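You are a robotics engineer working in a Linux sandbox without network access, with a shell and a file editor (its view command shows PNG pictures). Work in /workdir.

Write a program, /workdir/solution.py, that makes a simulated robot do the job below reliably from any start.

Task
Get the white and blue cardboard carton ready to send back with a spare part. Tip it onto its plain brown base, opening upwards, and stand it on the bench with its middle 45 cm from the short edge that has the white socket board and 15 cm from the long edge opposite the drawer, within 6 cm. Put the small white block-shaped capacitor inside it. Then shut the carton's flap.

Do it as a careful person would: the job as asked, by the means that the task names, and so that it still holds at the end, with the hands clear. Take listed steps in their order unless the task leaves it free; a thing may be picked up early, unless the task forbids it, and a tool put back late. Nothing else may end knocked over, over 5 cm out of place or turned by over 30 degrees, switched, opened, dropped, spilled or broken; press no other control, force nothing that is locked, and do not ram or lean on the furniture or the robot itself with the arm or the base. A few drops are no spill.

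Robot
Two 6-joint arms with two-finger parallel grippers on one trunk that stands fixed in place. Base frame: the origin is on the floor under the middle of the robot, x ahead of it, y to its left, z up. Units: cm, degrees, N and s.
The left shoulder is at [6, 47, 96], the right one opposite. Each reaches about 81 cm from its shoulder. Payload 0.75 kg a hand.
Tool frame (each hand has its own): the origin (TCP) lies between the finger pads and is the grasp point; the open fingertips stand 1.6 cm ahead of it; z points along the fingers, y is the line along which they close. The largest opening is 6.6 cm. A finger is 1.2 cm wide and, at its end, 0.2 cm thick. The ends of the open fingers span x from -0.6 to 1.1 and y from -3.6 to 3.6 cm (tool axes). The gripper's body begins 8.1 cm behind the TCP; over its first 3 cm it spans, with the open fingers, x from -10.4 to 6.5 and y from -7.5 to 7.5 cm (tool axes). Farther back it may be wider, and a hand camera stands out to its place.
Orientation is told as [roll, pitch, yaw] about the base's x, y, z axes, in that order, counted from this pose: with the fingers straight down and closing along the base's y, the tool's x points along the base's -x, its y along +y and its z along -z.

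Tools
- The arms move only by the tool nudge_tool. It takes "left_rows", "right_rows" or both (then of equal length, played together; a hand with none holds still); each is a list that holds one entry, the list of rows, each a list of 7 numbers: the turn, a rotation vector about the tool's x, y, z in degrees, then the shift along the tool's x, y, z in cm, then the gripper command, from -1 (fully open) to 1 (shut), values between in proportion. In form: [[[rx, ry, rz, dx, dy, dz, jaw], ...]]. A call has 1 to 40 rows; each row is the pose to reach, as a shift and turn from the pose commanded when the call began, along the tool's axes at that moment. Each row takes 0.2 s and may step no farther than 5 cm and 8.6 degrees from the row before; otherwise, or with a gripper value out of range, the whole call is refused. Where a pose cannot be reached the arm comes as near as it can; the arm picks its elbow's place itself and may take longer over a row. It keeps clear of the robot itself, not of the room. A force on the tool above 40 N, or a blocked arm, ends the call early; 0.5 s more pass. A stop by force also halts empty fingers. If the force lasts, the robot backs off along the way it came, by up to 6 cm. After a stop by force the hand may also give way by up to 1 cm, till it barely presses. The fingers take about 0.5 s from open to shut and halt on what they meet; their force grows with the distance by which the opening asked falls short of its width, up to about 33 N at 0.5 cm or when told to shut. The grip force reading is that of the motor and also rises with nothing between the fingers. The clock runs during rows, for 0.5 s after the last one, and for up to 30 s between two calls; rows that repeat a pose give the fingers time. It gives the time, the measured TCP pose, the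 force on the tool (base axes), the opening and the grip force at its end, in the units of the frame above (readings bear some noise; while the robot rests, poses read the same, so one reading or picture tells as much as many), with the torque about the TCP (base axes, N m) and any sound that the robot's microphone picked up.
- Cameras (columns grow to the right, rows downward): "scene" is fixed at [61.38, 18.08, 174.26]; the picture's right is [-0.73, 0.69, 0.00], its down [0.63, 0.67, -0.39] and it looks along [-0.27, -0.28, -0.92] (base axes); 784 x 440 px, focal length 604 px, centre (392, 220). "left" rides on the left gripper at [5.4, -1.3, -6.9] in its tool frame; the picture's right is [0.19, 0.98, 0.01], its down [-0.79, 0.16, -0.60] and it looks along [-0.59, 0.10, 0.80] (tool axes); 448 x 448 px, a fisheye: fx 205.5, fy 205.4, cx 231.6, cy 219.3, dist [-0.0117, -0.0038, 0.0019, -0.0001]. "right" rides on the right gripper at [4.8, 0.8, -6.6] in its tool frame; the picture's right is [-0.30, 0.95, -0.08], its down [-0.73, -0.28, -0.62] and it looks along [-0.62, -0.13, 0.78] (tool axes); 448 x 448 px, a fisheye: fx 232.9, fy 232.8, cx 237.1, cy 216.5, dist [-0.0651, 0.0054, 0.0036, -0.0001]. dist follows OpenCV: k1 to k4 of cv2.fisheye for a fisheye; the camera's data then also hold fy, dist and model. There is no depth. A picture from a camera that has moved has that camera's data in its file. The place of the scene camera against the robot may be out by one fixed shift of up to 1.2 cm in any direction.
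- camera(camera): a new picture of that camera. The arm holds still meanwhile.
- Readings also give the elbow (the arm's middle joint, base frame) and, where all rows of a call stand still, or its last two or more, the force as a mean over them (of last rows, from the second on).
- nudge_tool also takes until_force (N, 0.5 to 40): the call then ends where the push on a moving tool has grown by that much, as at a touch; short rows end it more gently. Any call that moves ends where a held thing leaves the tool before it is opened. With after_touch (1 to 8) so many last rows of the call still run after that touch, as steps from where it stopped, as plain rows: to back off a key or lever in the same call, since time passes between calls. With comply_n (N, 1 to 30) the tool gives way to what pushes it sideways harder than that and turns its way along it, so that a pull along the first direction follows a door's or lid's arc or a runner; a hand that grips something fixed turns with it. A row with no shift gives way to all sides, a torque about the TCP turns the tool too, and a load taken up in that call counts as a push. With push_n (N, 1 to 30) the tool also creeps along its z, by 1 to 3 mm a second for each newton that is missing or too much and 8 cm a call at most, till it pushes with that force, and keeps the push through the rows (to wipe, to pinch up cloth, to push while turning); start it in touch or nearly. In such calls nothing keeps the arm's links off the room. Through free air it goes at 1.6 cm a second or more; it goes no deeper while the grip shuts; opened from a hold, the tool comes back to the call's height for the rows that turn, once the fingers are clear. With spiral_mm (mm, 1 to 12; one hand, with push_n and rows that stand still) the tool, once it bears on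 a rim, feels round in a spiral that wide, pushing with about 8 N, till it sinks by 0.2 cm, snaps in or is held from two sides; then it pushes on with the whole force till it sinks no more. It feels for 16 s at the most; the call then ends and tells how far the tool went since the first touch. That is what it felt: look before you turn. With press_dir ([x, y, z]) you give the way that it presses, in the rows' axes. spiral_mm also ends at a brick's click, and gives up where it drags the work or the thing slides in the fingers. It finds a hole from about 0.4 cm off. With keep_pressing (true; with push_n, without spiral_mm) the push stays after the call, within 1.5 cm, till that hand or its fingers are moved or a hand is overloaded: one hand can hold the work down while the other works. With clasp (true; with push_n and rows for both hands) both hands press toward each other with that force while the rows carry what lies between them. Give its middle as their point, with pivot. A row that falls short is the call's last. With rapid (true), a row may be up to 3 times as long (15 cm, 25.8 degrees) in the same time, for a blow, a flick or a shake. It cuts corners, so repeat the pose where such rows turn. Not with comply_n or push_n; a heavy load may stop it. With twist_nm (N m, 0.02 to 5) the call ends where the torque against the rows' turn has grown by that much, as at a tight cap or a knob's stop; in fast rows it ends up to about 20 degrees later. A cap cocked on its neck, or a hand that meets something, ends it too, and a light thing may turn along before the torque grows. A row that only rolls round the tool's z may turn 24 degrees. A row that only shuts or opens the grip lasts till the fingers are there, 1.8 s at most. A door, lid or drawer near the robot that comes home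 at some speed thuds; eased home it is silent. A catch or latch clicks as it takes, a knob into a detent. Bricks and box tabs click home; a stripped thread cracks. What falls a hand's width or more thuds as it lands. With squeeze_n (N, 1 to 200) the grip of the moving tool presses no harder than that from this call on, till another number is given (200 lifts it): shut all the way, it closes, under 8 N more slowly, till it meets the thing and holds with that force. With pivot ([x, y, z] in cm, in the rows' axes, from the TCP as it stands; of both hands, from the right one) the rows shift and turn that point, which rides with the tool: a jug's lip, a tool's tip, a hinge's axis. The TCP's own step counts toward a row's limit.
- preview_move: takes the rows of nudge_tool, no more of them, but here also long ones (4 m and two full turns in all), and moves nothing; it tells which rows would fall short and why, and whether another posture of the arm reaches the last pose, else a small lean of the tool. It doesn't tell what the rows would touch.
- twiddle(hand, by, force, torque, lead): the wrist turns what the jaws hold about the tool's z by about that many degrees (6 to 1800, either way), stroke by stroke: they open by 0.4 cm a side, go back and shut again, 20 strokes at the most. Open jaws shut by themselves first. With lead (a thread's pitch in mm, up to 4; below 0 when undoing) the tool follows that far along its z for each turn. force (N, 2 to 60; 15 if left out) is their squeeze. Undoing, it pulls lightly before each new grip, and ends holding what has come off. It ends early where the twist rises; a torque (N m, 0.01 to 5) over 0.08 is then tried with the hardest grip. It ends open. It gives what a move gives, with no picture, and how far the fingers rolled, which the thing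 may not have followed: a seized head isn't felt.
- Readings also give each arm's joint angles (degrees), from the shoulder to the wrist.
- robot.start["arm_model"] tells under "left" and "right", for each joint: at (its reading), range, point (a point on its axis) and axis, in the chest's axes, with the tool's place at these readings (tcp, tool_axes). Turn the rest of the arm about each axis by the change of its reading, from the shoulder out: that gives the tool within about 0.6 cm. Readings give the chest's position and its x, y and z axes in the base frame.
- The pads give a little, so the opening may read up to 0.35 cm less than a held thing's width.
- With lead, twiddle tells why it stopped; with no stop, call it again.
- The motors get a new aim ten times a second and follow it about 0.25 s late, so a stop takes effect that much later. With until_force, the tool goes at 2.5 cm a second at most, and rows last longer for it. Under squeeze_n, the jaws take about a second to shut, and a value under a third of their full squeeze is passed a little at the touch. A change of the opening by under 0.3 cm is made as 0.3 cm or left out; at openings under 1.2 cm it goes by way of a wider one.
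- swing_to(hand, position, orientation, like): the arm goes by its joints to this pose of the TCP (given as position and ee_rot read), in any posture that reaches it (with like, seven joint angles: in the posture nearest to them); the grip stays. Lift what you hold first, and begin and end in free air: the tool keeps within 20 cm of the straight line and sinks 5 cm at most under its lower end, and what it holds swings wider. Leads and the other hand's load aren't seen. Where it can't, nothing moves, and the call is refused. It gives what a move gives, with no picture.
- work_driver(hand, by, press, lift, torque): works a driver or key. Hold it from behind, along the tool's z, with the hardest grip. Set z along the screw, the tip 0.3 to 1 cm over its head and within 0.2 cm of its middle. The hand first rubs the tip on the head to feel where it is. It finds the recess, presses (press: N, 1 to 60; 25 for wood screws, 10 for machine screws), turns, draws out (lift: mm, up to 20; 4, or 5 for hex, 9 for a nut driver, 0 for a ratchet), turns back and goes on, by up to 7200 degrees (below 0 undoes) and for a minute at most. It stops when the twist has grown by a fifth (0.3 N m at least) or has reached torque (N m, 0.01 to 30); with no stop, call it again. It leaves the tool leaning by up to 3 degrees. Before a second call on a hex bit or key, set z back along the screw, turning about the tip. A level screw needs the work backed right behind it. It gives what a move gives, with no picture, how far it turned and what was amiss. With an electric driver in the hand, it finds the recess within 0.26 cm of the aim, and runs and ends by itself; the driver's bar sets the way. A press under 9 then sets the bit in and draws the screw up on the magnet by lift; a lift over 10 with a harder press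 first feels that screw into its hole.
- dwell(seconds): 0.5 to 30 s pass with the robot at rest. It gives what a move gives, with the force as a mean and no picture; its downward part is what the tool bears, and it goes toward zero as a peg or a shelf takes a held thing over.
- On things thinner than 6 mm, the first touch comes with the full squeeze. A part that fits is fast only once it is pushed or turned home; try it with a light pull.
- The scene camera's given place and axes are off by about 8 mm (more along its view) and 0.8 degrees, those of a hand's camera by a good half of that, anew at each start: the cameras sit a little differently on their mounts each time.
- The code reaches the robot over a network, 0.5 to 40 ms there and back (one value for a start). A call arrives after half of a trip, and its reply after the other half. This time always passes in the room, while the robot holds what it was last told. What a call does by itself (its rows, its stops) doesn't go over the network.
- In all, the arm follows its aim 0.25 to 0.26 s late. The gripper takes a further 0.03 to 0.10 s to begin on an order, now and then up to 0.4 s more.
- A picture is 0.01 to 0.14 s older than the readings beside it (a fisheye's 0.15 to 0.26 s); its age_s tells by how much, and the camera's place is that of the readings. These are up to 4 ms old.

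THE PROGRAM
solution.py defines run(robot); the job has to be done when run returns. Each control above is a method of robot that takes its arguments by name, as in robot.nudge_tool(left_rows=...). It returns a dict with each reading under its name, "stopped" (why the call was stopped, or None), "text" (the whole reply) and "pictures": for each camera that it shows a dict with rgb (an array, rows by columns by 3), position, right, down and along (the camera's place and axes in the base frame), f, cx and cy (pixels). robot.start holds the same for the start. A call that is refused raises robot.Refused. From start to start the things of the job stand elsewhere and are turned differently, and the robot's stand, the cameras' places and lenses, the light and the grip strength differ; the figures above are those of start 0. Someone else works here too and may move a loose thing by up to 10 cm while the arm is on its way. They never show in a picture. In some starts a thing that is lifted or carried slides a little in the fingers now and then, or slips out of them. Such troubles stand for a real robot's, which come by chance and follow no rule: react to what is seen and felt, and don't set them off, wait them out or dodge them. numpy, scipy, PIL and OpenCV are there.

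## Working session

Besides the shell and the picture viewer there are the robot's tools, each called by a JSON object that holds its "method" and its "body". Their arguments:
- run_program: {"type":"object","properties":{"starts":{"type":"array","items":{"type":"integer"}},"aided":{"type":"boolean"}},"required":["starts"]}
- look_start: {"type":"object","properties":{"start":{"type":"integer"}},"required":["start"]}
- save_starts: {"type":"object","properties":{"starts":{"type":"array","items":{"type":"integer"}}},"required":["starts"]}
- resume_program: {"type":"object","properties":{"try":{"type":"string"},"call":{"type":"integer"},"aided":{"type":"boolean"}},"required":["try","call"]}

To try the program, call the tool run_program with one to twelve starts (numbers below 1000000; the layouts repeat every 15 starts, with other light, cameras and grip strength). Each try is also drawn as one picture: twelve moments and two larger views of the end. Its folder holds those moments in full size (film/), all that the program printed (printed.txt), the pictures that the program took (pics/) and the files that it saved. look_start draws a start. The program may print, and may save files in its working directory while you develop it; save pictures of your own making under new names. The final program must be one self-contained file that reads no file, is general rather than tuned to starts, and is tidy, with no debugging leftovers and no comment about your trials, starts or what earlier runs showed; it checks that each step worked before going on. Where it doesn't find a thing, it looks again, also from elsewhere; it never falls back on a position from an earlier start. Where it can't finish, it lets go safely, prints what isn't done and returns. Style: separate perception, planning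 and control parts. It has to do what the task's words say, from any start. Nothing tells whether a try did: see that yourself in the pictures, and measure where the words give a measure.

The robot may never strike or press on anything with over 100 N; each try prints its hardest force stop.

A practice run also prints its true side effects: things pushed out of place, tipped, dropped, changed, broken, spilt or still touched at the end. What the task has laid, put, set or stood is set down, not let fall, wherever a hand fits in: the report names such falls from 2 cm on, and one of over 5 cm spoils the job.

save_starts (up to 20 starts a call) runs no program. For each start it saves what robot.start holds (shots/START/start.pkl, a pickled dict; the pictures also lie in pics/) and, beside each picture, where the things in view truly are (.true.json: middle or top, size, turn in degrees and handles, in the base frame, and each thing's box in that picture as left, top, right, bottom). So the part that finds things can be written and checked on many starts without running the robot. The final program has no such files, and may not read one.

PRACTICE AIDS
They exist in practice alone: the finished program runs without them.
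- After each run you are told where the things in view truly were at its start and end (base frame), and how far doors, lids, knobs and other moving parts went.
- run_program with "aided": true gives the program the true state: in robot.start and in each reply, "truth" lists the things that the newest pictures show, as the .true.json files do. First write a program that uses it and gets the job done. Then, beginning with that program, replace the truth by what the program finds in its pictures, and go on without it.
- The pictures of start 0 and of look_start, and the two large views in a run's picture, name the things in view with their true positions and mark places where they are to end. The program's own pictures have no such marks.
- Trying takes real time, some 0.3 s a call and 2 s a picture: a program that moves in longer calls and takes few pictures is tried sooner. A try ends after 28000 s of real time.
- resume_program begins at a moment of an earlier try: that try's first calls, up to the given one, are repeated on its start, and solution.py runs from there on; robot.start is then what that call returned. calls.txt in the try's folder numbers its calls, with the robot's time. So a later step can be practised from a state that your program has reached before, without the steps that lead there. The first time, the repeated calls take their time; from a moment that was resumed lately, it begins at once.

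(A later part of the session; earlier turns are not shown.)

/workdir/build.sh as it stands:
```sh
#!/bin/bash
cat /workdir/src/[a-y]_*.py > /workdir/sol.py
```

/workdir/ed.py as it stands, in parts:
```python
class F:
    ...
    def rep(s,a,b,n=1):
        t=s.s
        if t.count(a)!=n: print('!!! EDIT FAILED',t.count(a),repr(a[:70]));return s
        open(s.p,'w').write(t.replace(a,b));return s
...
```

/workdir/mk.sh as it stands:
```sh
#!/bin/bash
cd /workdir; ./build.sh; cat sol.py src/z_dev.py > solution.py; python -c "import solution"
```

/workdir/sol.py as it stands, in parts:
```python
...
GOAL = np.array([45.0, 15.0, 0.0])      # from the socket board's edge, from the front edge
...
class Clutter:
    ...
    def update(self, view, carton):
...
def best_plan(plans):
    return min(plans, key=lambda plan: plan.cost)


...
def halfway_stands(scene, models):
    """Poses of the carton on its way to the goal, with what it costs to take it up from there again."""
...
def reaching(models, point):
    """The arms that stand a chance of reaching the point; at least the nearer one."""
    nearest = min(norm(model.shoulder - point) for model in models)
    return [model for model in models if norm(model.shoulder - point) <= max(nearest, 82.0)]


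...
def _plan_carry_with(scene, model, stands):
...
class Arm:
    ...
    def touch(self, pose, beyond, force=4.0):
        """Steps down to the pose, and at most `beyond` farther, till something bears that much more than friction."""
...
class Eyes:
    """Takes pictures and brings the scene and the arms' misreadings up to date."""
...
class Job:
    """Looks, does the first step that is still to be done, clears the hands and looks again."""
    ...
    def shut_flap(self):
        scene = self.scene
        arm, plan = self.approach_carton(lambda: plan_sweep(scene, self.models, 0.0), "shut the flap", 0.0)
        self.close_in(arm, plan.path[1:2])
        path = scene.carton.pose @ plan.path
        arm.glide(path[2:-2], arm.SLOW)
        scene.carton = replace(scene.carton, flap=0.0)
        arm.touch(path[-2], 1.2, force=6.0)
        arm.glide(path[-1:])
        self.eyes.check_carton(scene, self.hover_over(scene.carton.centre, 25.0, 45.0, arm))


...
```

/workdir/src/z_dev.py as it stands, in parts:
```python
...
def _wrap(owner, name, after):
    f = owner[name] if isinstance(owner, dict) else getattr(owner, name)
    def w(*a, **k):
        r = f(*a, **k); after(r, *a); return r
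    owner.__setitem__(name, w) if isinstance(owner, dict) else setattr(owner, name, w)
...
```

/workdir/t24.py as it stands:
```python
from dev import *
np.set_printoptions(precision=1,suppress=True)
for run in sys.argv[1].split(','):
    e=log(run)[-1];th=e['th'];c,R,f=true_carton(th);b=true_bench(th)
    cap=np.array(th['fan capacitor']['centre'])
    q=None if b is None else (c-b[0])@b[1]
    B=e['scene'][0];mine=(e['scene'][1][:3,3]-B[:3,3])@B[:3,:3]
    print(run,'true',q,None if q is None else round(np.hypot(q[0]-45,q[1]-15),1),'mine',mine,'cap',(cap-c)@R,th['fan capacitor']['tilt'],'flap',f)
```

```bash
cd /workdir && cat src/a_model.py
```

```text
"""Stand the carton on its place on the bench, put the capacitor in and shut the flap.

Lengths are in cm and angles in degrees. Poses are 4x4 matrices; most helpers take stacks of them.
All places are told as the scene camera sees them, and each arm learns from its own camera how its
readings differ from that.
"""
from collections import namedtuple
from contextlib import suppress
from dataclasses import dataclass, replace
from itertools import product

import cv2
import numpy as np
from scipy import ndimage
from scipy.spatial.transform import Rotation


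# ======================================================================================
# Geometry
# ======================================================================================

X, Y, Z = np.eye(3)


def norm(vectors):
    return np.sqrt(np.einsum("...i,...i->...", vectors, vectors))


def unit(vectors):
    return vectors / (norm(vectors)[..., None] + 1e-12)


def ramp(value, zero, one):
    return np.clip((value - zero) / (one - zero), 0.0, 1.0)


def shift(offset):
    offset = np.asarray(offset, float)
    pose = np.tile(np.eye(4), offset.shape[:-1] + (1, 1))
    pose[..., :3, 3] = offset
    return pose


def turn(axis, angle=1.0):
    """The turn about an axis through the origin; without an angle, `axis` is a rotation vector."""
    vector = np.asarray(angle, float)[..., None] * axis
    pose = shift(np.zeros(vector.shape))
    matrices = Rotation.from_rotvec(vector.reshape(-1, 3), degrees=True).as_matrix()
    pose[..., :3, :3] = matrices.reshape(vector.shape[:-1] + (3, 3))
    return pose


def inverse(pose):
    return np.linalg.inv(pose)


def origin(pose):
    return pose[..., :3, 3]


def apply(pose, points):
    """Points (n, 3) of a pose's own frame, told in the outer frame."""
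    return points @ np.swapaxes(pose[..., :3, :3], -1, -2) + pose[..., None, :3, 3]


def nudged(pose, rotation_vector, offset):
    """The pose turned about its own origin and shifted, both in the outer frame's axes."""
    return shift(origin(pose) + offset) @ turn(rotation_vector) @ shift(-origin(pose)) @ pose


def difference(start, end):
    """The rotation vector and the offset with which `nudged` takes start to end."""
    matrices = end[..., :3, :3] @ np.swapaxes(start[..., :3, :3], -1, -2)
    vectors = Rotation.from_matrix(matrices.reshape(-1, 3, 3)).as_rotvec(degrees=True)
    return vectors.reshape(matrices.shape[:-1]), origin(end) - origin(start)


def blend(start, end, fraction):
    rotation_vector, offset = difference(start, end)
    return nudged(start, rotation_vector * fraction, offset * fraction)


def backed(pose, distance):
    """The tool pose drawn back along its fingers."""
    return pose @ shift(np.multiply.outer(distance, -Z))


def raised(pose, height):
    return shift(np.multiply.outer(height, Z)) @ pose


def angle_between(first, second):
    return np.degrees(np.arccos(np.clip(np.sum(first * second, -1), -1.0, 1.0)))


def combinations(*choices):
    """One array per argument, together running through all combinations."""
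    return np.array(list(product(*choices)), float).T


def box_distance(points, low, high):
    """Distance of points from an axis-aligned box, negative inside."""
    beyond = np.maximum(low - points, points - high)
    return norm(np.maximum(beyond, 0.0)) + np.minimum(beyond.max(-1), 0.0)


def meets_balls(rays, centres, radii):
    """Whether rays from the origin meet any of the balls."""
    return (rays @ centres.T > np.sqrt(norm(centres) ** 2 - radii ** 2)).any(-1)


def box_corners(half):
    return np.array(list(product((-1, 1), repeat=3))) * half


# ======================================================================================
# What the things and the robot are like
# ======================================================================================

GOAL = np.array([45.0, 15.0, 0.0])      # from the socket board's edge, from the front edge
USUAL_BENCH_HEIGHT = 76.0               # only seeds the search in the first picture

CARTON_HALF = np.array([5.0, 8.0, 3.45])
HINGE = np.array([-5.0, 0.0, 3.5])
FLAP_LENGTH = 10.0
CAPACITOR_HALF = np.array([1.82, 1.18, 0.9])

OTHER, TEAL, WHITE, BROWN = range(4)

# A flat piece of card. In the carton's frame x runs from the hinge to the front wall and z from
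# the base to the opening; pieces on the flap are told from the hinge, as they lie when it is shut.
Panel = namedtuple("Panel", "on_flap low high paint_below paint_above")
PANELS = [Panel(on_flap, np.array(low), np.array(high), below, above) for on_flap, low, high, below, above in (
    (False, (-4.9, -7.9, -3.35), (4.9, 7.9, -3.35), BROWN, BROWN),    # base
    (False, (4.9, -7.9, -3.35), (4.9, 7.9, 3.45), TEAL, WHITE),       # front wall
    (False, (-4.9, -7.9, -3.35), (-4.9, 7.9, 3.45), TEAL, TEAL),      # hinge wall
    (False, (-4.9, -7.9, -3.35), (4.9, -7.9, 3.45), TEAL, TEAL),      # end wall
    (False, (-4.9, 7.9, -3.35), (4.9, 7.9, 3.45), TEAL, TEAL),        # end wall
    (True, (0.0, -8.0, 0.0), (10.0, 4.4, 0.0), TEAL, WHITE),          # flap, printed part
    (True, (0.0, 4.4, 0.0), (10.0, 8.0, 0.0), TEAL, TEAL),            # flap, coloured band
    (True, (9.6, -7.2, -1.5), (9.6, 7.2, 0.0), TEAL, TEAL),           # tuck lip
    (True, (10.0, -1.1, 0.0), (10.9, 1.1, 0.0), TEAL, TEAL),          # pull tab
    (True, (1.9, -0.7, 0.01), (8.3, 1.7, 0.01), TEAL, BROWN),         # red emblem, roughly
)]
PAINTS = np.array([paint for panel in PANELS for paint in panel[3:]] + [OTHER])


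@dataclass(frozen=True)
class Carton:
    pose: np.ndarray
    flap: float

    @property
    def centre(self):
        return origin(self.pose)

    @property
    def flap_pose(self):
        return self.pose @ shift(HINGE) @ turn(-Y, self.flap)

    @property
    def tilt(self):
        return angle_between(self.pose[..., :3, 2], Z)

    @property
    def lean(self):
        """By how many degrees, about two axes, the carton is off lying flat on one of its faces."""
        upward = self.pose[2, :3]
        return np.degrees(np.delete(upward, np.argmax(np.abs(upward))))

    @property
    def stands_askew(self):
        return 3.0 < self.tilt < 45.0

    @property
    def corners(self):
        tips = np.array([[FLAP_LENGTH, -CARTON_HALF[1], 0.0], [FLAP_LENGTH, CARTON_HALF[1], 0.0]])
        return np.concatenate([apply(self.pose, box_corners(CARTON_HALF)), apply(self.flap_pose, tips)], -2)

    def distance(self, points, body=True, flap=True):
        """Distance of points from the nearest card of the chosen parts."""
        nearest = np.inf
        for on_flap, wanted in ((False, body), (True, flap)):
            if wanted:
                local = apply(inverse(self.flap_pose if on_flap else self.pose), points)
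                for panel in PANELS:
                    if panel.on_flap == on_flap:
                        nearest = np.minimum(nearest, norm(local - np.clip(local, panel.low, panel.high)))
        return nearest

    def trace(self, eye, rays):
        """The face (an index into PAINTS, -1 for none) that each ray meets first, and how far off."""
        face = np.full(rays.shape[:-1], -1)
        depth = np.full(rays.shape[:-1], np.inf)
        seen_from = [((eye - origin(pose)) @ pose[:3, :3], rays @ pose[:3, :3])
                     for pose in (self.pose, self.flap_pose)]
        for index, panel in enumerate(PANELS):
            start, way = seen_from[panel.on_flap]
            normal = int(np.argmin(panel.high - panel.low))
            reach = (panel.low[normal] - start[normal]) / (way[..., normal] + 1e-12)
            hit = (reach > 0) & (reach < depth)
            for axis in {0, 1, 2} - {normal}:
                at = start[axis] + reach * way[..., axis]
                hit &= (at >= panel.low[axis]) & (at <= panel.high[axis])
            face[hit] = 2 * index + (start[normal] > panel.low[normal])
            depth[hit] = reach[hit]
        return face, depth


def capacitor_corners(pose):
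    return apply(pose, box_corners(CAPACITOR_HALF))


POINTING_DOWN = turn(Y, 180.0)
FULL_OPENING = 6.6
FINGERTIP = np.array([0.35, 0.0, 1.6])
# Balls that fill one finger: z, the x of each ball, the distance from the pad's plane, radius.
FINGER_BALLS = ((1.35, (0.0, 0.7), 0.15, 0.3), (0.6, (-0.2, 0.85), 0.42, 0.42), (-0.3, (-0.5, 1.0), 0.68, 0.55),
                (-1.4, (-0.75, 1.15), 1.0, 0.75), (-2.7, (-1.05, 1.25), 1.4, 1.0), (-4.1, (-1.35, 1.7), 1.68, 1.2),
                (-5.5, (-1.55, 1.95), 1.75, 1.2), (-7.0, (-1.1, 1.1), 1.75, 1.2))
# Balls (x, y, z, radius) that fill the fingers' rail, the motor, the side bracket and the wrist.
BODY_BALLS = [(x, y, -8.9, 1.4) for x in (-1.0, 1.0) for y in np.linspace(-6.4, 6.4, 7)] + [
    (-1.2, 0.0, -12.5, 3.5), (-0.8, 0.0, -16.0, 3.6), (-6.0, 0.0, -12.7, 1.8), (-9.5, 0.0, -12.0, 3.1),
    (0.0, 0.0, -20.0, 4.2)]
BRACKET_FOOT = np.array([1.0, 0.0, -9.5])
TRUNK_PLATE = (np.array([-19.0, -61.0, 79.0]), np.array([19.0, 61.0, 83.5]))


class ArmModel:
    """Kinematics and shape of one arm. Postures are six joint angles, signed as for the right arm."""

    LOW = np.array([-170.0, -100.0, 11.3, -175.0, 0.0, -175.0])
    HIGH = np.array([170.0, 70.0, 172.0, 175.0, 126.0, 175.0])
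    UPPER_ARM = np.array([6.0, 0.0, 30.0])
    FOREARM = 30.0
    HAND = 19.97
    REACH = 57.7        # of the wrist; with a straighter elbow the joints' friction alone trips the force stop
    PARKED = np.array([0.0, -42.0, 100.0, 0.0, 112.0, 0.0])

    def __init__(self, side, shoulder, camera_mount):
        self.side = side
        self.shoulder = shoulder
        self.camera_mount = camera_mount
        self.misreading = (np.zeros(3), np.zeros(3))    # the nudge from the tool's read pose to its seen pose

    def as_seen(self, read_pose):
        return nudged(read_pose, *self.misreading)

    def as_read(self, seen_pose):
        return nudged(seen_pose, -self.misreading[0], -self.misreading[1])

    def posture(self, readings):
        angles = np.delete(np.array(readings[self.side + "_joint angles"], float), 2)
        return angles * ((-1, 1, 1, -1, 1, -1) if self.side == "left" else 1)

    def links(self, posture):
        """Poses of the elbow and of the tool."""
        joint = np.moveaxis(posture, -1, 0)
        elbow = shift(self.shoulder) @ turn(Z, joint[0]) @ turn(Y, joint[1]) @ shift(self.UPPER_ARM)
        wrist = elbow @ turn(Y, joint[2]) @ shift(self.FOREARM * Z) @ turn(Z, joint[3]) @ turn(Y, joint[4])
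        return elbow, wrist @ turn(Z, joint[5]) @ shift(self.HAND * Z)

    def tool_pose(self, posture):
        return self.links(posture)[1]

    def solve(self, tool):
        """The posture for a tool pose, and the reach that is left over (below 0: out of reach)."""
        wrist = origin(backed(tool, self.HAND)) - self.shoulder
        span, upper, fore = norm(wrist), norm(self.UPPER_ARM), self.FOREARM
        bend = np.arccos(np.clip((span ** 2 - upper ** 2 - fore ** 2) / (2 * upper * fore), -1, 1))
        lean = (np.arctan2(norm(wrist[..., :2]), wrist[..., 2])
                - np.arctan2(fore * np.sin(bend), upper + fore * np.cos(bend)))
        heading = np.arctan2(wrist[..., 1], wrist[..., 0])
        crank = np.arctan2(self.UPPER_ARM[0], self.UPPER_ARM[2])
        rest = turn(Y, -np.degrees(lean + bend)) @ turn(Z, -np.degrees(heading)) @ tool
        angles = (heading, lean - crank, bend + crank, np.arctan2(rest[..., 1, 2], rest[..., 0, 2]),
                  np.arccos(np.clip(rest[..., 2, 2], -1, 1)), np.arctan2(rest[..., 2, 1], -rest[..., 2, 0]))
        return np.degrees(np.stack(angles, -1)), self.REACH - span

    def within_reach(self, tool):
        """The tool pose, leant about the fingertips as far as it takes to bring the wrist within reach."""
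        for _ in range(12):
            lack = -self.solve(tool)[1]
            if lack < 0.05:
                break
            tip = apply(tool, FINGERTIP[None])[0]
            axis = unit(np.cross(tool[:3, 2], tip - self.shoulder))
            tool = shift(tip) @ turn(axis, min(2.7 * lack, 8.0)) @ shift(-tip) @ tool
        return tool

    def hand_balls(self, opening):
        """Centres (tool frame) and radii of balls that fill the hand, from the fingertips back."""
        balls = [(x, sign * (opening / 2 + out), z, radius)
                 for z, xs, out, radius in FINGER_BALLS for x in xs for sign in (-1, 1)]
        camera = origin(backed(self.camera_mount, 1.2))
        bracket = [(*(camera + part * (BRACKET_FOOT - camera)), 1.3) for part in (0.66, 0.33)]
        balls = np.array(balls + BODY_BALLS + bracket + [(*camera, 1.5)])
        return balls[:, :3], balls[:, 3]

    def arm_balls(self, posture):
        """Centres and radii of balls that fill the upper arm and the forearm."""
        elbow, tool = self.links(posture)
        elbow, wrist = origin(elbow), origin(backed(tool, self.HAND))
        centres = [start + (end - start) * fraction for start, end in ((self.shoulder, elbow), (elbow, wrist))
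                   for fraction in np.linspace(0.2, 1.0, 6)]
        return np.stack(centres, -2), np.full(len(centres), 4.2)
```

```bash
cd /workdir && sed -n 306,340p src/e_plan.py; cat tr.sh sumr.sh; cat src/z_dev.py src/z_extra.txt; ls runs | tail -12
```

```text
def goal_stands(scene, models):
    """Poses of the carton about the goal, with how much more than at the best one the rest of the job costs."""
    poses = upright_poses(scene, [GOAL] + [GOAL + radius * turn(Z, heading)[:3, 0]
                                           for radius, heading in product((2.0, 3.6), range(0, 360, 45))])
    cost = footing(scene, poses) + 0.8 * (norm((origin(poses) - scene.goal)[:, :2]) / 3.6) ** 2
    if scene.capacitor is not None:
        apart = norm((outline(Carton(poses, WIDE_FLAP)) - origin(scene.capacitor))[..., :2]).min(-1)
        cost += 1.5 * ramp(apart, 10.0, 3.0) ** 2
    filling, shutting = [], []
    for model in reaching(models, scene.goal):
        for costs, options, moments in ((filling, drop_options(model, WIDE_FLAP), [2]),
                                        (shutting, sweep_options(model, WIDE_FLAP, 0.0), [1, 5, 8])):
            some = np.argsort(options.cost)[::max(len(options.cost) // 120, 1)]
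            paths = poses[:, None, None] @ options.paths[some][:, moments]
            costs.append((options.cost[some] + strain(model, paths)).min(-1))
    cost += np.min(filling, 0) + np.min(shutting, 0)
    return Options(cost - cost.min(), poses)


def halfway_stands(scene, models):
    """Poses of the carton on its way to the goal, with what it costs to take it up from there again."""
    here = apply(inverse(scene.bench), scene.focus[None])[0]
    poses = upright_poses(scene, [here + part * (GOAL - here) + aside * Y
                                  for part, aside in product((0.3, 0.45, 0.6, 0.75), (-8, -5, -2, 1, 4))])
    grips, _, grip_costs = wall_grips(play=(0,))
    regrips = []
    for model in reaching(models, scene.goal):
        cost = grip_costs + brushing(model, Carton(np.eye(4), scene.carton.flap), entry_path(grips))
        some = cheapest(cost, 150)
        ends = np.stack([poses, shift((scene.goal - origin(poses)) * (1, 1, 0)) @ poses], 1)
        regrips.append((cost[some] + strain(model, ends[:, None] @ grips[some, None])).min(-1))
    return Options(REGRIP_COST + footing(scene, poses) + np.min(regrips, 0), poses)

#!/bin/bash
# usage: tr.sh 018_16 from to [all]
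f=runs/${1/_/_start}/trace.txt
if [ -z "$4" ]; then grep -vE '^ +[0-9]+ ' $f; else cat $f; fi | sed -E 's/ +/ /g; s/\[ /\[/g; s/ \]/\]/g' | cut -c1-200 | sed -n "${2:-1},${3:-200}p"
#!/bin/bash
# usage: sumr.sh 029
R=$(ls -d runs/$1_* | sed 's/runs\///; s/start//' | tr '\n' ',' | sed 's/,$//')
python t24.py $R | sed -E 's/ +/ /g' | while read l; do r=${l%% *}; echo "$l" '|' $(grep -E '^PLAN' runs/${r/_/_start}/trace.txt | grep -v look | sed -E 's/^PLAN ([a-z]+) .* (l|r)(eft|ight) ([0-9.]+) z.*/\1 \2\4/' | awk '{v=substr($2,2)+0; if ($1=="carry"||v>2.5) print}'); done


# ---- development wrapper ----
import pickle as _pickle, sys as _sys, time as _time, os as _os, traceback as _tb
_sys.path.insert(0, '/workdir')
import dev as _dev
np.set_printoptions(precision=1, suppress=True, linewidth=220)
_LOG = []; _TH = {}; _Q = []
_say = print
def print(*a):
    with open('trace.txt', 'a') as f: _say(*a, file=f)
    if str(a[0])[0] != ' ' and str(a[0]) not in ('SURVEY', 'PLAN'): _say(*a)
def _true():
    if 'torch carton' in _TH and 'carton flap' in _TH:
        c, R, f = _dev.true_carton(_TH); return Carton(_dev.T(c, R), f)
class _Spy:
    def __init__(s, r):
        s.r = r; s.Refused = r.Refused; s.start = dict(r.start); s.n = 0
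        if 'arm_model' not in s.start or 'left' not in s.start.get('pictures', {}):
            s.start.update(r.dwell(seconds=.5)); s.start['arm_model'] = _dev.load(0)[0]['arm_model']
            s.start['pictures'] = {c: r.camera(camera=c)['pictures'][c] for c in ('left', 'right', 'scene')}
        _TH.update(_dev.things(s.start.get('truth', [])))
    def dwell(s, **k):
        s.n += 1; return s.r.dwell(**k)
    def camera(s, **k):
        s.n += 1; r = s.r.camera(**k); _TH.update(_dev.things(r.get('truth', []))); s.pic = r['pictures'][k['camera']]; return r
    def nudge_tool(s, **k):
        s.n += 1; l = s.r.nudge_tool(**k); d = 'left' if 'left_rows' in k else 'right'
        arm = _JOB.arms[d]; R = np.array(k[d + '_rows'][0]); _Q.append((s.n, d, arm.model.solve(arm.command @ shift(R[:, 3:6]) @ turn(R[:, :3]))[0], arm.model.posture(l), l['stopped']))
        who = [f.name for f in _tb.extract_stack() if not f.name.startswith('_') and f.name not in ('nudge_tool', 'w')][-2:]
        print(' ', s.n, '.'.join(who), d[0], len(k[d + '_rows'][0]), 't', l['time_s'], np.array(l[d + '_position']), 'F', np.round(l[d + '_force']), 'w', l[d + '_width'], 'g', l[d + '_grip_force'], (l['stopped'] or '').replace('the force on the tool changed by as much as was asked', 'TOUCH').split('; the comm')[0],
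              *[x for x in l['text'].split('\n') if not x.startswith(('left_', 'right_', 'chest', 'time_s', 'truth', 'stopped in', 'right joints', 'left joints'))])
        return l
def _wrap(owner, name, after):
    f = owner[name] if isinstance(owner, dict) else getattr(owner, name)
    def w(*a, **k):
        r = f(*a, **k); after(r, *a); return r
    owner.__setitem__(name, w) if isinstance(owner, dict) else setattr(owner, name, w)
def _cart(k):
    if k is None: return 'NONE'
    t = _true(); o = f'{k.centre} tilt {k.tilt:.1f} flap {k.flap:.1f}'
    if t is not None:
        a, b = difference(t.pose, k.pose); o += f' | true low {t.corners[:8, 2].min():.1f} tilt {t.tilt:.1f} flap {t.flap} err {a}{b}'
    return o
def _logview(v, eyes, arm=None, *a):
    arm = arm if isinstance(arm, Arm) else None; _AG.clear()
    _LOG.append(dict(pic=eyes.robot.pic, pose=v.pose.copy(), blind=v.blind > .1, th=dict(_TH), n=eyes.robot.n, who=[f.name for f in _tb.extract_stack()][-8:],
                     side=arm and arm.side, read=arm and arm.read_pose, tool=arm and arm.pose, opening=arm and arm.opening,
                     scene=_JOB.scene and (_JOB.scene.bench, _JOB.scene.carton.pose, _JOB.scene.carton.flap, _JOB.scene.capacitor)))
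_wrap(Eyes, 'scene_view', _logview); _wrap(Eyes, 'hand_view', _logview)
_AG = []
_wrap(globals(), 'agreement', lambda r, *a: _AG.append(r))
def _refit(r, e, arm, exp, *a):
    r = r[0]
    _LOG[-1]['expected'] = (exp.pose, exp.flap); _LOG[-1]['fit'] = r and (r.pose, r.flap, arm.pose)
    print('  refit', len(_LOG) - 1, np.round(np.array(_AG[-3:]).ravel() * 100), _cart(r), 'mis', *arm.model.misreading)
_wrap(Eyes, '_refit', _refit)
_wrap(Job, 'survey', lambda r, j: (sc := j.scene) and print('SURVEY', len(_LOG) - 1, _cart(sc.carton), 'bench %.1f miss %.1f' % (sc.height, sc.miss), 'cup', sc.clutter.cup, 'filled', sc.filled))
_wrap(globals(), 'affordable', lambda r, p, deed: print('PLAN', deed, p.model.side, '%.1f' % p.cost, 'z', p.path[-1][:3, 2]))
_wrap(globals(), 'plan_drop', lambda r, *a: print('  drop %.1f' % r.cost))
exec(open('/workdir/src/z_extra.txt').read())
_init = Job.__init__
def _jinit(s, r):
    global _JOB; _JOB = s; _init(s, r)
Job.__init__ = _jinit
_run = run
def run(robot):
    t = _time.time()
    try: _run(_Spy(robot))
    finally:
        _pickle.dump(_LOG, open('log.pkl', 'wb')); _pickle.dump(_Q, open('q.pkl', 'wb')); print('real', round(_time.time() - t))
def _cap(tag):
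    def f(r, *a):
        c = _TH.get('fan capacitor'); e = ''
        if c and _true() is not None:
            e = f"err {origin(r.pose) - c['centre'] - _JOB.scene.carton.centre + _true().centre} yaw {(np.degrees(np.arctan2(r.pose[1, 0], r.pose[0, 0])) - c['yaw'] + 180) % 360 - 180:.0f} tilt {c['tilt']}"
        print('  ' + tag, len(_LOG) - 1, '%.2f' % r.score, r.legible, origin(r.pose), r.pose[2, :3], e)
    return f
_wrap(globals(), 'find_capacitor', _cap('cap')); _wrap(globals(), 'gauge_capacitor', _cap('gauge'))
_wrap(globals(), 'shows_filling', lambda r, *a: print('  pale %.1f' % r))
_wrap(globals(), 'find_bench', lambda r, v, n: print('  bench', len(v), None if r is None else (origin(r), round(socket_board_share(v, r), 2))))
Job.MOST_STEPS = 12
029_start229
029_start230
029_start235
029_start250
030_start222
030_start226
030_start231
030_start232
030_start233
030_start234
030_start236
030_start250
```

```bash
cd /workdir && for r in 030_232 030_233 030_234; do echo == $r; ./tr.sh $r 1 400 a | grep -E 'shut_flap|SURVEY|click|sound' | tail -14; done; grep -il -E 'click' runs/0[23]*/trace.txt | wc -l; ls runs/030_start232
```

```text
== 030_232
SURVEY 3 [37.7 -30.1 79.2] tilt 0.2 flap 83.4 | true low 75.4 tilt 0.0 flap 81.7 err [0.1 0.1 0.1][-1.2 2.1 0.3] bench 75.8 miss 26.6 cup [6.2 13.4] filled False
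SURVEY 10 [37.7 -30.1 79.2] tilt 0.1 flap 110.6 | true low 75.4 tilt 0.0 flap 107.8 err [-0. 0.1 0.2][-1.2 2.1 0.3] bench 75.8 miss 26.7 cup [6.2 13.4] filled False
SURVEY 19 [30.1 -30.5 79.2] tilt 0.0 flap 111.0 | true low 75.4 tilt 0.2 flap 108.0 err [-0.3 -0.1 0.2][-1.2 2. 0.3] bench 75.8 miss 27.8 cup [6.2 13.4] filled False
SURVEY 34 [35.9 -57. 79.2] tilt 0.2 flap 111.1 | true low 75.4 tilt 0.0 flap 109.0 err [0.1 -0. 0.7][-1.2 2.3 0.3] bench 75.8 miss 3.6 cup [6.2 13.4] filled False
SURVEY 43 [36.2 -58.6 79.2] tilt 0.2 flap 110.0 | true low 75.4 tilt 0.0 flap 108.2 err [0.2 0. 1.][-1.1 2.4 0.3] bench 75.8 miss 3.9 cup [6.2 13.4] filled True
 147 shut_flap.glide r 23 t 239.0 [36.9 -59.1 88.] F [10. -9. -3.] w 0.0 g 23.0 
 157 shut_flap.glide r 4 t 250.6 [36.3 -58.1 88.1] F [0. 2. -10.] w 0.0 g 22.4 
SURVEY 52 [36.2 -58.7 79.2] tilt 0.0 flap 0.4 | true low 75.4 tilt 0.0 flap 0.4 err [0. 0. 0.4][-1.1 2.3 0.3] bench 75.8 miss 3.9 cup [6.2 13.4] filled True
== 030_233
SURVEY 3 [46.9 0.6 79.9] tilt 0.1 flap 97.8 | true low 75.1 tilt 0.1 flap 96.9 err [-0.1 0. -0.][0.6 -1.2 1.3] bench 76.4 miss 26.6 cup [7.8 15.4] filled False
SURVEY 18 [64.3 -18. 79.8] tilt 0.0 flap 103.1 | true low 75.1 tilt 0.3 flap 102.8 err [0.2 0.2 0.4][0.5 -1.1 1.2] bench 76.4 miss 1.5 cup [7.8 15.] filled False
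SURVEY 25 [64.3 -18. 79.8] tilt 0.0 flap 115.6 | true low 75.1 tilt 0.3 flap 115.8 err [0.2 0.2 0.3][0.5 -1.1 1.2] bench 76.4 miss 1.5 cup [7.8 15.] filled False
SURVEY 34 [64.3 -18. 79.8] tilt 0.0 flap 118.0 | true low 75.1 tilt 0.3 flap 115.8 err [0.2 0.2 0.2][0.6 -1.1 1.2] bench 76.4 miss 1.6 cup [7.8 15.] filled True
 141 shut_flap.glide r 25 t 240.9 [58. -21.1 86.5] F [10. 1. -3.] w 0.0 g 22.6 
 151 shut_flap.glide r 3 t 252.5 [57. -20.4 84.4] F [12. 4. -9.] w 0.0 g 22.5 
SURVEY 43 [64.2 -17.9 79.9] tilt 0.0 flap -1.0 | true low 75.1 tilt 0.3 flap -0.0 err [0.2 0.2 -0.][0.5 -1. 1.3] bench 76.4 miss 1.6 cup [7.8 15.4] filled True
== 030_234
SURVEY 3 [57.4 -1.9 82.5] tilt 89.6 flap 82.6 | true low 74.9 tilt 88.6 flap 85.6 err [0.7 0.8 -0.5][0.7 0.4 2.5] bench 77.4 miss 16.9 cup [12.2 17.4] filled False
SURVEY 9 [53.8 1.9 82.5] tilt 89.6 flap 84.5 | true low 75.0 tilt 89.6 flap 86.1 err [-0.2 0.2 -0.8][0.6 0.5 2.5] bench 77.4 miss 22.0 cup [12.2 17.8] filled False
SURVEY 24 [66.3 -16.2 80.9] tilt 0.5 flap 97.2 | true low 74.9 tilt 1.0 flap 95.5 err [0.3 0.5 -0.5][0.4 0.3 2.5] bench 77.4 miss 3.3 cup [12.2 17.4] filled False
SURVEY 31 [66.3 -16.2 80.9] tilt 0.5 flap 111.2 | true low 74.9 tilt 1.0 flap 111.4 err [0.3 0.6 -0.4][0.4 0.3 2.5] bench 77.4 miss 3.3 cup [12.2 17.4] filled False
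SURVEY 40 [66.6 -16.1 80.9] tilt 0.4 flap 111.3 | true low 74.9 tilt 1.0 flap 111.5 err [0.4 0.7 -0.5][0.4 0.2 2.5] bench 77.4 miss 3.0 cup [12.2 17.4] filled True
 149 shut_flap.glide r 25 t 265.9 [60.6 -20.1 86.5] F [2. -0. 5.] w 0.0 g 25.9 
 158 shut_flap.glide r 3 t 276.5 [59.3 -19.8 84.3] F [15. 6. -10.] w 0.0 g 26.0 
SURVEY 49 [66.7 -16.1 80.9] tilt 0.0 flap -0.1 | true low 74.9 tilt 1.0 flap -0.0 err [0.7 0.7 -0.9][0.5 0.2 2.5] bench 77.4 miss 3.0 cup [12.2 17.4] filled True
0
calls.txt
film
film.png
log.pkl
pics
printed.txt
q.pkl
solution.py
trace.txt
```

```bash
cd /workdir && for r in 030_232 030_233 ; do echo == $r; ./tr.sh $r 1 400 a | tail -32 | cut -c1-170; done; grep -h -E '^ +[0-9]+ ' runs/0[23]*/trace.txt | sed -E 's/.* g [0-9.]+ ?//' | sed -E 's/[0-9.-]+/N/g' | sort | uniq -c | sort -rn | head -12 | cut -c1-200
```

```text
== 030_232
 133 approach_carton.grip r 3 t 217.5 [19. -47. 118.4] F [3. 3. -5.] w 0.0 g 22.7 
 134 go.swing r 18 t 221.8 [30.6 -58.8 108.9] F [-9. 9. -6.] w 0.0 g 22.6 
 135 go.swing r 13 t 224.9 [34.5 -77. 97.7] F [-10. 17. -2.] w 0.0 g 23.1 
 136 settle.glide r 3 t 226.0 [34.7 -76.8 98.7] F [7. -16. -2.] w 0.0 g 22.5 
 refit 45 [99. 100. 100. 65.] [36.2 -58.6 79.2] tilt 0.2 flap 110.0 | true low 75.4 tilt 0.0 flap 108.2 err [0.2 0.1 0.9][-1.1 2.4 0.3] mis [0.4 -3.3 -1.] [-0.9 1.8 -1.6]
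 139 settle.glide r 4 t 227.8 [33.8 -75. 99.5] F [7. -13. -2.] w 0.0 g 22.9 
 140 settle.glide r 3 t 228.9 [33.5 -75. 99.2] F [2. -4. 6.] w 0.0 g 22.7 
 141 settle.glide r 7 t 230.8 [34.8 -73.3 94.8] F [1. -5. 5.] w 0.0 g 22.8 
 refit 47 [99. 100. 100. 59.] [36.2 -58.6 79.2] tilt 0.2 flap 109.8 | true low 75.4 tilt 0.0 flap 108.2 err [0.2 0.1 0.9][-1.1 2.4 0.3] mis [1.1 -3.3 -1.5] [-1.2 1.3 -1.]
 144 settle.glide r 8 t 233.4 [36.6 -71.6 90.2] F [1. -4. 5.] w 0.0 g 22.5 
 refit 49 [99. 95. 98. 60.] [36.2 -58.6 79.2] tilt 0.3 flap 109.8 | true low 75.4 tilt 0.0 flap 108.2 err [0.3 0. 0.8][-1.1 2.4 0.3] mis [1.4 -3.1 -2.] [-1.2 1.4 -1.1]
 147 shut_flap.glide r 23 t 239.0 [36.9 -59.1 88.] F [10. -9. -3.] w 0.0 g 23.0 
 148 touch.glide r 4 t 240.3 [36.6 -58.4 86.4] F [11. -10. -4.] w 0.0 g 23.1 
 149 touch.glide r 3 t 241.4 [36.6 -58.4 86.1] F [1. -2. 5.] w 0.0 g 22.4 
 150 touch.glide r 3 t 242.6 [36.5 -58.3 85.7] F [0. -3. 7.] w 0.0 g 22.1 
 151 touch.glide r 3 t 243.7 [36.5 -58.3 85.4] F [3. -2. 6.] w 0.0 g 23.0 
 152 touch.glide r 3 t 244.8 [36.5 -58.3 85.2] F [2. -4. 6.] w 0.0 g 22.4 
 153 touch.glide r 3 t 245.9 [36.5 -58.3 84.9] F [2. -3. 7.] w 0.0 g 22.8 
 154 touch.glide r 3 t 247.0 [36.4 -58.2 84.6] F [-0. -1. 6.] w 0.0 g 22.9 
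 155 touch.glide r 3 t 248.2 [36.5 -58.3 84.3] F [1. -2. 6.] w 0.0 g 23.1 
 156 touch.glide r 3 t 249.3 [36.5 -58.3 83.9] F [2. -2. 6.] w 0.0 g 22.8 
 157 shut_flap.glide r 4 t 250.6 [36.3 -58.1 88.1] F [0. 2. -10.] w 0.0 g 22.4 
PLAN take a look right 0.0 z [-0.4 -0. -0.9]
 158 go.glide r 3 t 251.8 [36.3 -58.1 88.8] F [-0. 2. -10.] w 0.0 g 22.5 
 159 go.swing r 15 t 255.4 [47.7 -60.1 93.1] F [-21. 5. -4.] w 0.0 g 22.1 
 160 hover_over.grip r 3 t 257.0 [47.7 -60.1 93.] F [-11. 2. 1.] w 6.58 g 0.1 
 refit 51 [85. 100. 100. 100.] [36.2 -58.7 79.2] tilt 0.0 flap 0.4 | true low 75.4 tilt 0.0 flap 0.4 err [0. 0. 0.3][-1.1 2.3 0.3] mis [2.6 -2.6 -0.5] [-2.5 1.8 -1.2]
 163 go.swing r 20 t 262.1 [29.1 -50.2 114.9] F [11. -1. 8.] w 6.58 g 0.1 
 164 go.swing r 12 t 265.0 [19.1 -47. 119.] F [6. -2. 9.] w 6.58 g 0.1 
SURVEY 52 [36.2 -58.7 79.2] tilt 0.0 flap 0.4 | true low 75.4 tilt 0.0 flap 0.4 err [0. 0. 0.4][-1.1 2.3 0.3] bench 75.8 miss 3.9 cup [6.2 13.4] filled True
The carton stands packed and shut at its place.
real 297
== 030_233
PLAN shut the flap right 0.8 z [0.2 -0.8 -0.5]
 127 approach_carton.grip r 3 t 217.0 [19.1 -47.3 118.7] F [5. 1. 9.] w 0.0 g 23.0 
 128 go.swing r 22 t 222.1 [40.8 -38.1 110.7] F [-10. 1. -3.] w 0.0 g 22.9 
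 129 go.swing r 19 t 226.4 [63.6 -35.1 92.5] F [-20. 1. 4.] w 0.0 g 23.0 
 130 settle.glide r 3 t 227.6 [64. -35.3 92.9] F [6. -2. -7.] w 0.0 g 23.1 
 refit 36 [97. 47. 100. 65.] [64.3 -18. 79.8] tilt 0.0 flap 117.1 | true low 75.1 tilt 0.3 flap 115.8 err [0.2 0.2 0.2][0.6 -1.1 1.2] mis [2.4 2.1 -0.3] [1. -1.6 1.1]
 133 settle.glide r 3 t 229.2 [64.5 -35.7 93.5] F [-13. 3. 0.] w 0.0 g 23.1 
 134 settle.glide r 7 t 231.1 [65.6 -32.8 91.] F [-21. 0. 3.] w 0.0 g 23.0 
 refit 38 [97. 47. 100. 52.] [64.3 -18. 79.8] tilt 0.1 flap 116.1 | true low 75.1 tilt 0.3 flap 115.8 err [0.2 0.3 0.1][0.6 -1.1 1.2] mis [1.9 2. -0.2] [0.9 -1.3 1.1]
 137 settle.glide r 8 t 233.7 [67. -29.5 87.7] F [-22. 0. 6.] w 0.0 g 23.4 
 refit 40 [97. 47. 100. 50.] [64.3 -18. 79.8] tilt 0.1 flap 117.0 | true low 75.1 tilt 0.3 flap 115.8 err [0.2 0.3 0.1][0.6 -1.1 1.2] mis [1.6 1.4 -0.] [0.9 -0.7 0.9]
 140 settle.glide r 3 t 235.3 [67.2 -29.8 87.9] F [-15. 1. 4.] w 0.0 g 23.2 
 141 shut_flap.glide r 25 t 240.9 [58. -21.1 86.5] F [10. 1. -3.] w 0.0 g 22.6 
 142 touch.glide r 4 t 242.2 [57.3 -20.3 84.5] F [3. -1. 4.] w 0.0 g 22.4 
 143 touch.glide r 3 t 243.4 [57.3 -20.2 84.2] F [2. -1. 4.] w 0.0 g 22.8 
 144 touch.glide r 3 t 244.5 [57.3 -20.2 83.8] F [1. 0. 4.] w 0.0 g 23.0 
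 145 touch.glide r 3 t 245.6 [57.2 -20.2 83.6] F [4. -1. 4.] w 0.0 g 22.8 
 146 touch.glide r 3 t 246.8 [57.2 -20.2 83.1] F [-4. -0. 5.] w 0.0 g 23.3 
 147 touch.glide r 3 t 247.9 [57.2 -20.2 83.1] F [-3. -2. 6.] w 0.0 g 22.8 
 148 touch.glide r 3 t 249.1 [57.3 -20.2 83.1] F [-5. -2. 8.] w 0.0 g 22.5 
 149 touch.glide r 3 t 250.2 [57.4 -20.2 83.1] F [-6. -2. 10.] w 0.0 g 22.1 
 150 touch.glide r 3 t 251.3 [57.5 -20.1 83.1] F [-9. -2. 12.] w 0.0 g 22.4 
 151 shut_flap.glide r 3 t 252.5 [57. -20.4 84.4] F [12. 4. -9.] w 0.0 g 22.5 
PLAN take a look right 0.0 z [0.6 -0.2 -0.8]
 152 go.glide r 5 t 254.1 [57. -20.5 87.5] F [10. 3. -8.] w 0.0 g 23.1 
 153 go.swing r 19 t 258.6 [52.6 -11.8 91.] F [-5. -6. 3.] w 0.0 g 23.0 
 154 hover_over.grip r 3 t 260.6 [52.6 -11.9 90.9] F [-5. -7. -0.] w 6.57 g 0.1 
 refit 42 [98. 80. 99. 100.] [64.3 -17.9 79.9] tilt 0.0 flap -1.0 | true low 75.1 tilt 0.3 flap -0.0 err [0.2 0.2 -0.][0.6 -1. 1.3] mis [1.2 1.5 -1.2] [0.6 -1.1 1.3]
 157 go.swing r 24 t 266.5 [19.1 -47.3 118.8] F [6. 2. 9.] w 6.57 g 0.1 
SURVEY 43 [64.2 -17.9 79.9] tilt 0.0 flap -1.0 | true low 75.1 tilt 0.3 flap -0.0 err [0.2 0.2 -0.][0.5 -1. 1.3] bench 76.4 miss 1.6 cup [7.8 15.4] filled True
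The carton stands packed and shut at its place.
real 286
   4955 
    101  stops so far: N, the hardest at N N
     21  heard: thud
      7 stopped in row N (right hand): the held thing left the tool
      4 stopped in row N (left hand): the force on the tool passed its limit at N N (the readings are from after the stop) stops so far: N, the hardest at N N
      2  heard: thud, thud
      1 stopped in row N (left hand): the held thing left the tool
```

```bash
cd /workdir && cat t24.py; for r in 028 029 030; do ./sumr.sh $r | cut -c1-170; done
```

```text
from dev import *
np.set_printoptions(precision=1,suppress=True)
for run in sys.argv[1].split(','):
    e=log(run)[-1];th=e['th'];c,R,f=true_carton(th);b=true_bench(th)
    cap=np.array(th['fan capacitor']['centre'])
    q=None if b is None else (c-b[0])@b[1]
    B=e['scene'][0];mine=(e['scene'][1][:3,3]-B[:3,3])@B[:3,:3]
    print(run,'true',q,None if q is None else round(np.hypot(q[0]-45,q[1]-15),1),'mine',mine,'cap',(cap-c)@R,th['fan capacitor']['tilt'],'flap',f)
028_210 true [47. 13.4 3.4] 2.5 mine [46.1 13.6 3.5] cap [-2. -1.1 -2.4] 0 flap -0.0 | carry l1.1 carry l0.7
028_211 true [45.2 14.1 3.4] 0.9 mine [44.7 14.8 3.5] cap [ 0.2 -0.1 -2.3] 0 flap -0.0 | carry r1.7
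028_212 true [45.4 12.9 3.4] 2.2 mine [45. 13. 3.5] cap [-1.3 0.7 -2.4] 0 flap -0.0 | carry r1.1
028_213 true [46.5 11.7 3.4] 3.6 mine [45.3 11.9 3.5] cap [-2.2 0. -2.3] 0 flap -0.0 | carry r1.8
028_214 true [46.2 14.1 3.4] 1.5 mine [45.5 14.7 3.5] cap [-2.5 0.2 -0.7] 47 flap -0.0 | carry l2.3
028_215 true [43.3 12.2 3.5] 3.2 mine [42.6 12.5 3.5] cap [-2.6 -1.7 -2.4] 0 flap -0.0 | carry r1.6
028_216 true [45.2 12.1 3.4] 2.9 mine [44.6 12.8 3.5] cap [-2.1 -0.4 -2.4] 0 flap -0.0 | carry r1.5 carry r1.4
028_217 true [48.1 14.7 3.4] 3.1 mine [47.1 14.8 3.5] cap [-1.6 0.3 -2.4] 0 flap -0.0 | carry r3.1
028_218 true [44.4 12.4 3.4] 2.6 mine [43. 12.7 3.5] cap [-2.1 1.4 -2.3] 0 flap -0.0 | carry r1.0
028_219 true [45.8 10.7 3.4] 4.4 mine [44.4 10.9 3.5] cap [-0.6 0.3 -2.4] 0 flap -0.0 | carry r2.2
028_220 true [19.4 14.8 3.5] 25.6 mine [18.6 15.2 3.6] cap [-12.7 11.9 -2.7] 0 flap 97.8 |
028_221 true [45.8 11.7 3.4] 3.4 mine [44.9 11.6 3.5] cap [-1.2 0.3 -2.4] 0 flap -0.0 | carry r1.7
029_220 true [45.2 11.3 3.5] 3.7 mine [44.8 11.5 3.5] cap [-1.5 -0.8 -2.4] 0 flap -0.0 | carry l4.9 carry r3.2
029_222 true [46.8 11.5 3.4] 3.9 mine [46. 12.1 3.5] cap [-1.4 0.1 -2.4] 0 flap -0.0 | carry r1.8 carry r2.0
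029_223 true [47.4 13.2 3.5] 3.0 mine [47.1 13.5 3.4] cap [-0.8 0.9 -2.4] 0 flap -0.0 | carry r3.2
029_224 true [45.8 12.3 3.4] 2.8 mine [44.7 12.7 3.5] cap [-1. -0.4 -2.4] 0 flap -0.0 | carry r1.4
029_225 true [46.3 11.7 3.4] 3.5 mine [45.4 11.7 3.5] cap [-2.3 -0.1 -2.4] 0 flap -0.0 | carry r1.4 shut r12.2
029_226 true [ 11.6 -7.2 -68. ] 40.1 mine [ 32.6 -10.5 8. ] cap [ 5.2 -68.9 16.6] 0 flap 92.1 | carry l1.3 carry l9.2 carry l9.2 carry l9.2 carry l9.2 carry l9.2 carry l9
029_227 true [45.7 11.1 3.4] 4.0 mine [44.8 11.3 3.5] cap [ 0.2 0.3 -2.4] 0 flap -0.0 | carry r1.4
029_228 true [46.7 11.9 3.5] 3.5 mine [45.9 12.4 3.5] cap [-2.1 -0.2 -2.4] 0 flap -0.0 | carry r1.2
029_229 true [45.8 14.2 3.4] 1.2 mine [45.2 14.5 3.5] cap [-0.3 -0.1 -2.4] 0 flap -0.0 | carry l1.6
029_230 true [46.8 11.8 3.4] 3.7 mine [46. 12. 3.5] cap [-2.4 -1.2 -2.3] 0 flap -0.0 | carry r3.0
029_235 true [47.6 13.3 3.4] 3.1 mine [46.2 13.5 3.5] cap [-1.5 0.2 -2.3] 0 flap -0.0 | carry r1.8 carry r0.6
029_250 true [46.6 12.9 3.4] 2.7 mine [46.1 13.2 3.5] cap [-1.1 -0.5 -2.3] 0 flap -0.0 | carry l0.9 carry l0.5
030_222 true [47.2 13. 3.4] 3.0 mine [46.6 13.6 3.5] cap [-1. -0.9 -2.4] 0 flap -0.0 | carry r1.8 carry r1.2
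030_226 true [46.4 12.7 3.4] 2.7 mine [46.4 13.2 3.5] cap [-2.2 0.1 -2.4] 0 flap -0.0 | carry l1.3
030_231 true [46.6 14.3 3.4] 1.7 mine [45.6 14.7 3.5] cap [-2.1 0.2 -2.3] 0 flap -0.0 | carry r1.2 carry r1.8
030_232 true [48.2 11.4 3.5] 4.8 mine [46.8 11.6 3.5] cap [-2.3 -0.4 -2.4] 0 flap 0.4 | carry r0.7 carry r0.9
030_233 true [44.9 13.7 3.4] 1.3 mine [43.8 14. 3.5] cap [-2.2 0.1 -2.4] 0 flap -0.0 | carry r1.1
030_234 true [45.8 11.8 3.4] 3.3 mine [44.8 12.1 3.5] cap [-1.7 0. -2.3] 0 flap -0.0 | carry r1.9 carry r2.8
030_236 true [46. 10.6 3.4] 4.5 mine [44.9 10.7 3.5] cap [-0.2 0.9 -2. ] 90 flap -0.0 | carry r3.5 take r5.4 take r9.8 take r3.9 take r5.7 take r4.8
030_250 true [45.4 12.5 3.4] 2.5 mine [44.8 12.8 3.5] cap [-1.1 -0.5 -2.3] 0 flap -0.0 | carry l0.9
```

```bash
cd /workdir && cat ed.py && python - <<'E'
from ed import *
F('g').rep("arm.touch(path[-2], 1.2, force=6.0)","arm.touch(path[-2], 2.0, force=6.0)")
E
cp src/z_extra.txt z_extra.base
cat >> src/z_extra.txt <<'E'
Job.MOST_STEPS = 16
_ST = dict(relay=0, search=0, slide=0)
_pc = plan_carry
def plan_carry(scene, models):
    if _ST['relay']: return _pc(scene, models)
    return best_plan(_plan_carry_with(scene, m, halfway_stands(scene, models)) for m in reaching(models, scene.carton.centre))
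_wrap(Job, 'stand_carton', lambda r, j: _ST.update(relay=1))
_tc = Eyes.track_carton
def _track(scene, view):
    _ST['search'] += 1
    return None if _ST['search'] in (1, 3) else _tc(scene, view)
Eyes.track_carton = staticmethod(_track)
GOAL[0] -= 6.0
def _after_shut(r, j):
    if not _ST['slide']:
        _ST['slide'] = 1; GOAL[0] += 6.0
_wrap(Job, 'shut_flap', _after_shut)
E
./mk.sh
```

```text
class F:
    def __init__(s,n):
        import glob
        s.p=glob.glob(f'/workdir/src/{n}_*.py')[0]
    s=property(lambda s:open(s.p).read())
    def rep(s,a,b,n=1):
        t=s.s
        if t.count(a)!=n: print('!!! EDIT FAILED',t.count(a),repr(a[:70]));return s
        open(s.p,'w').write(t.replace(a,b));return s
    def between(s,a,b,new):
        t=s.s
        try: i=t.index(a);j=t.index(b,i+1) if b else len(t)
        except ValueError: print('!!! EDIT FAILED',repr(a[:70]));return s
        open(s.p,'w').write(t[:i]+new+t[j:]);return s
```

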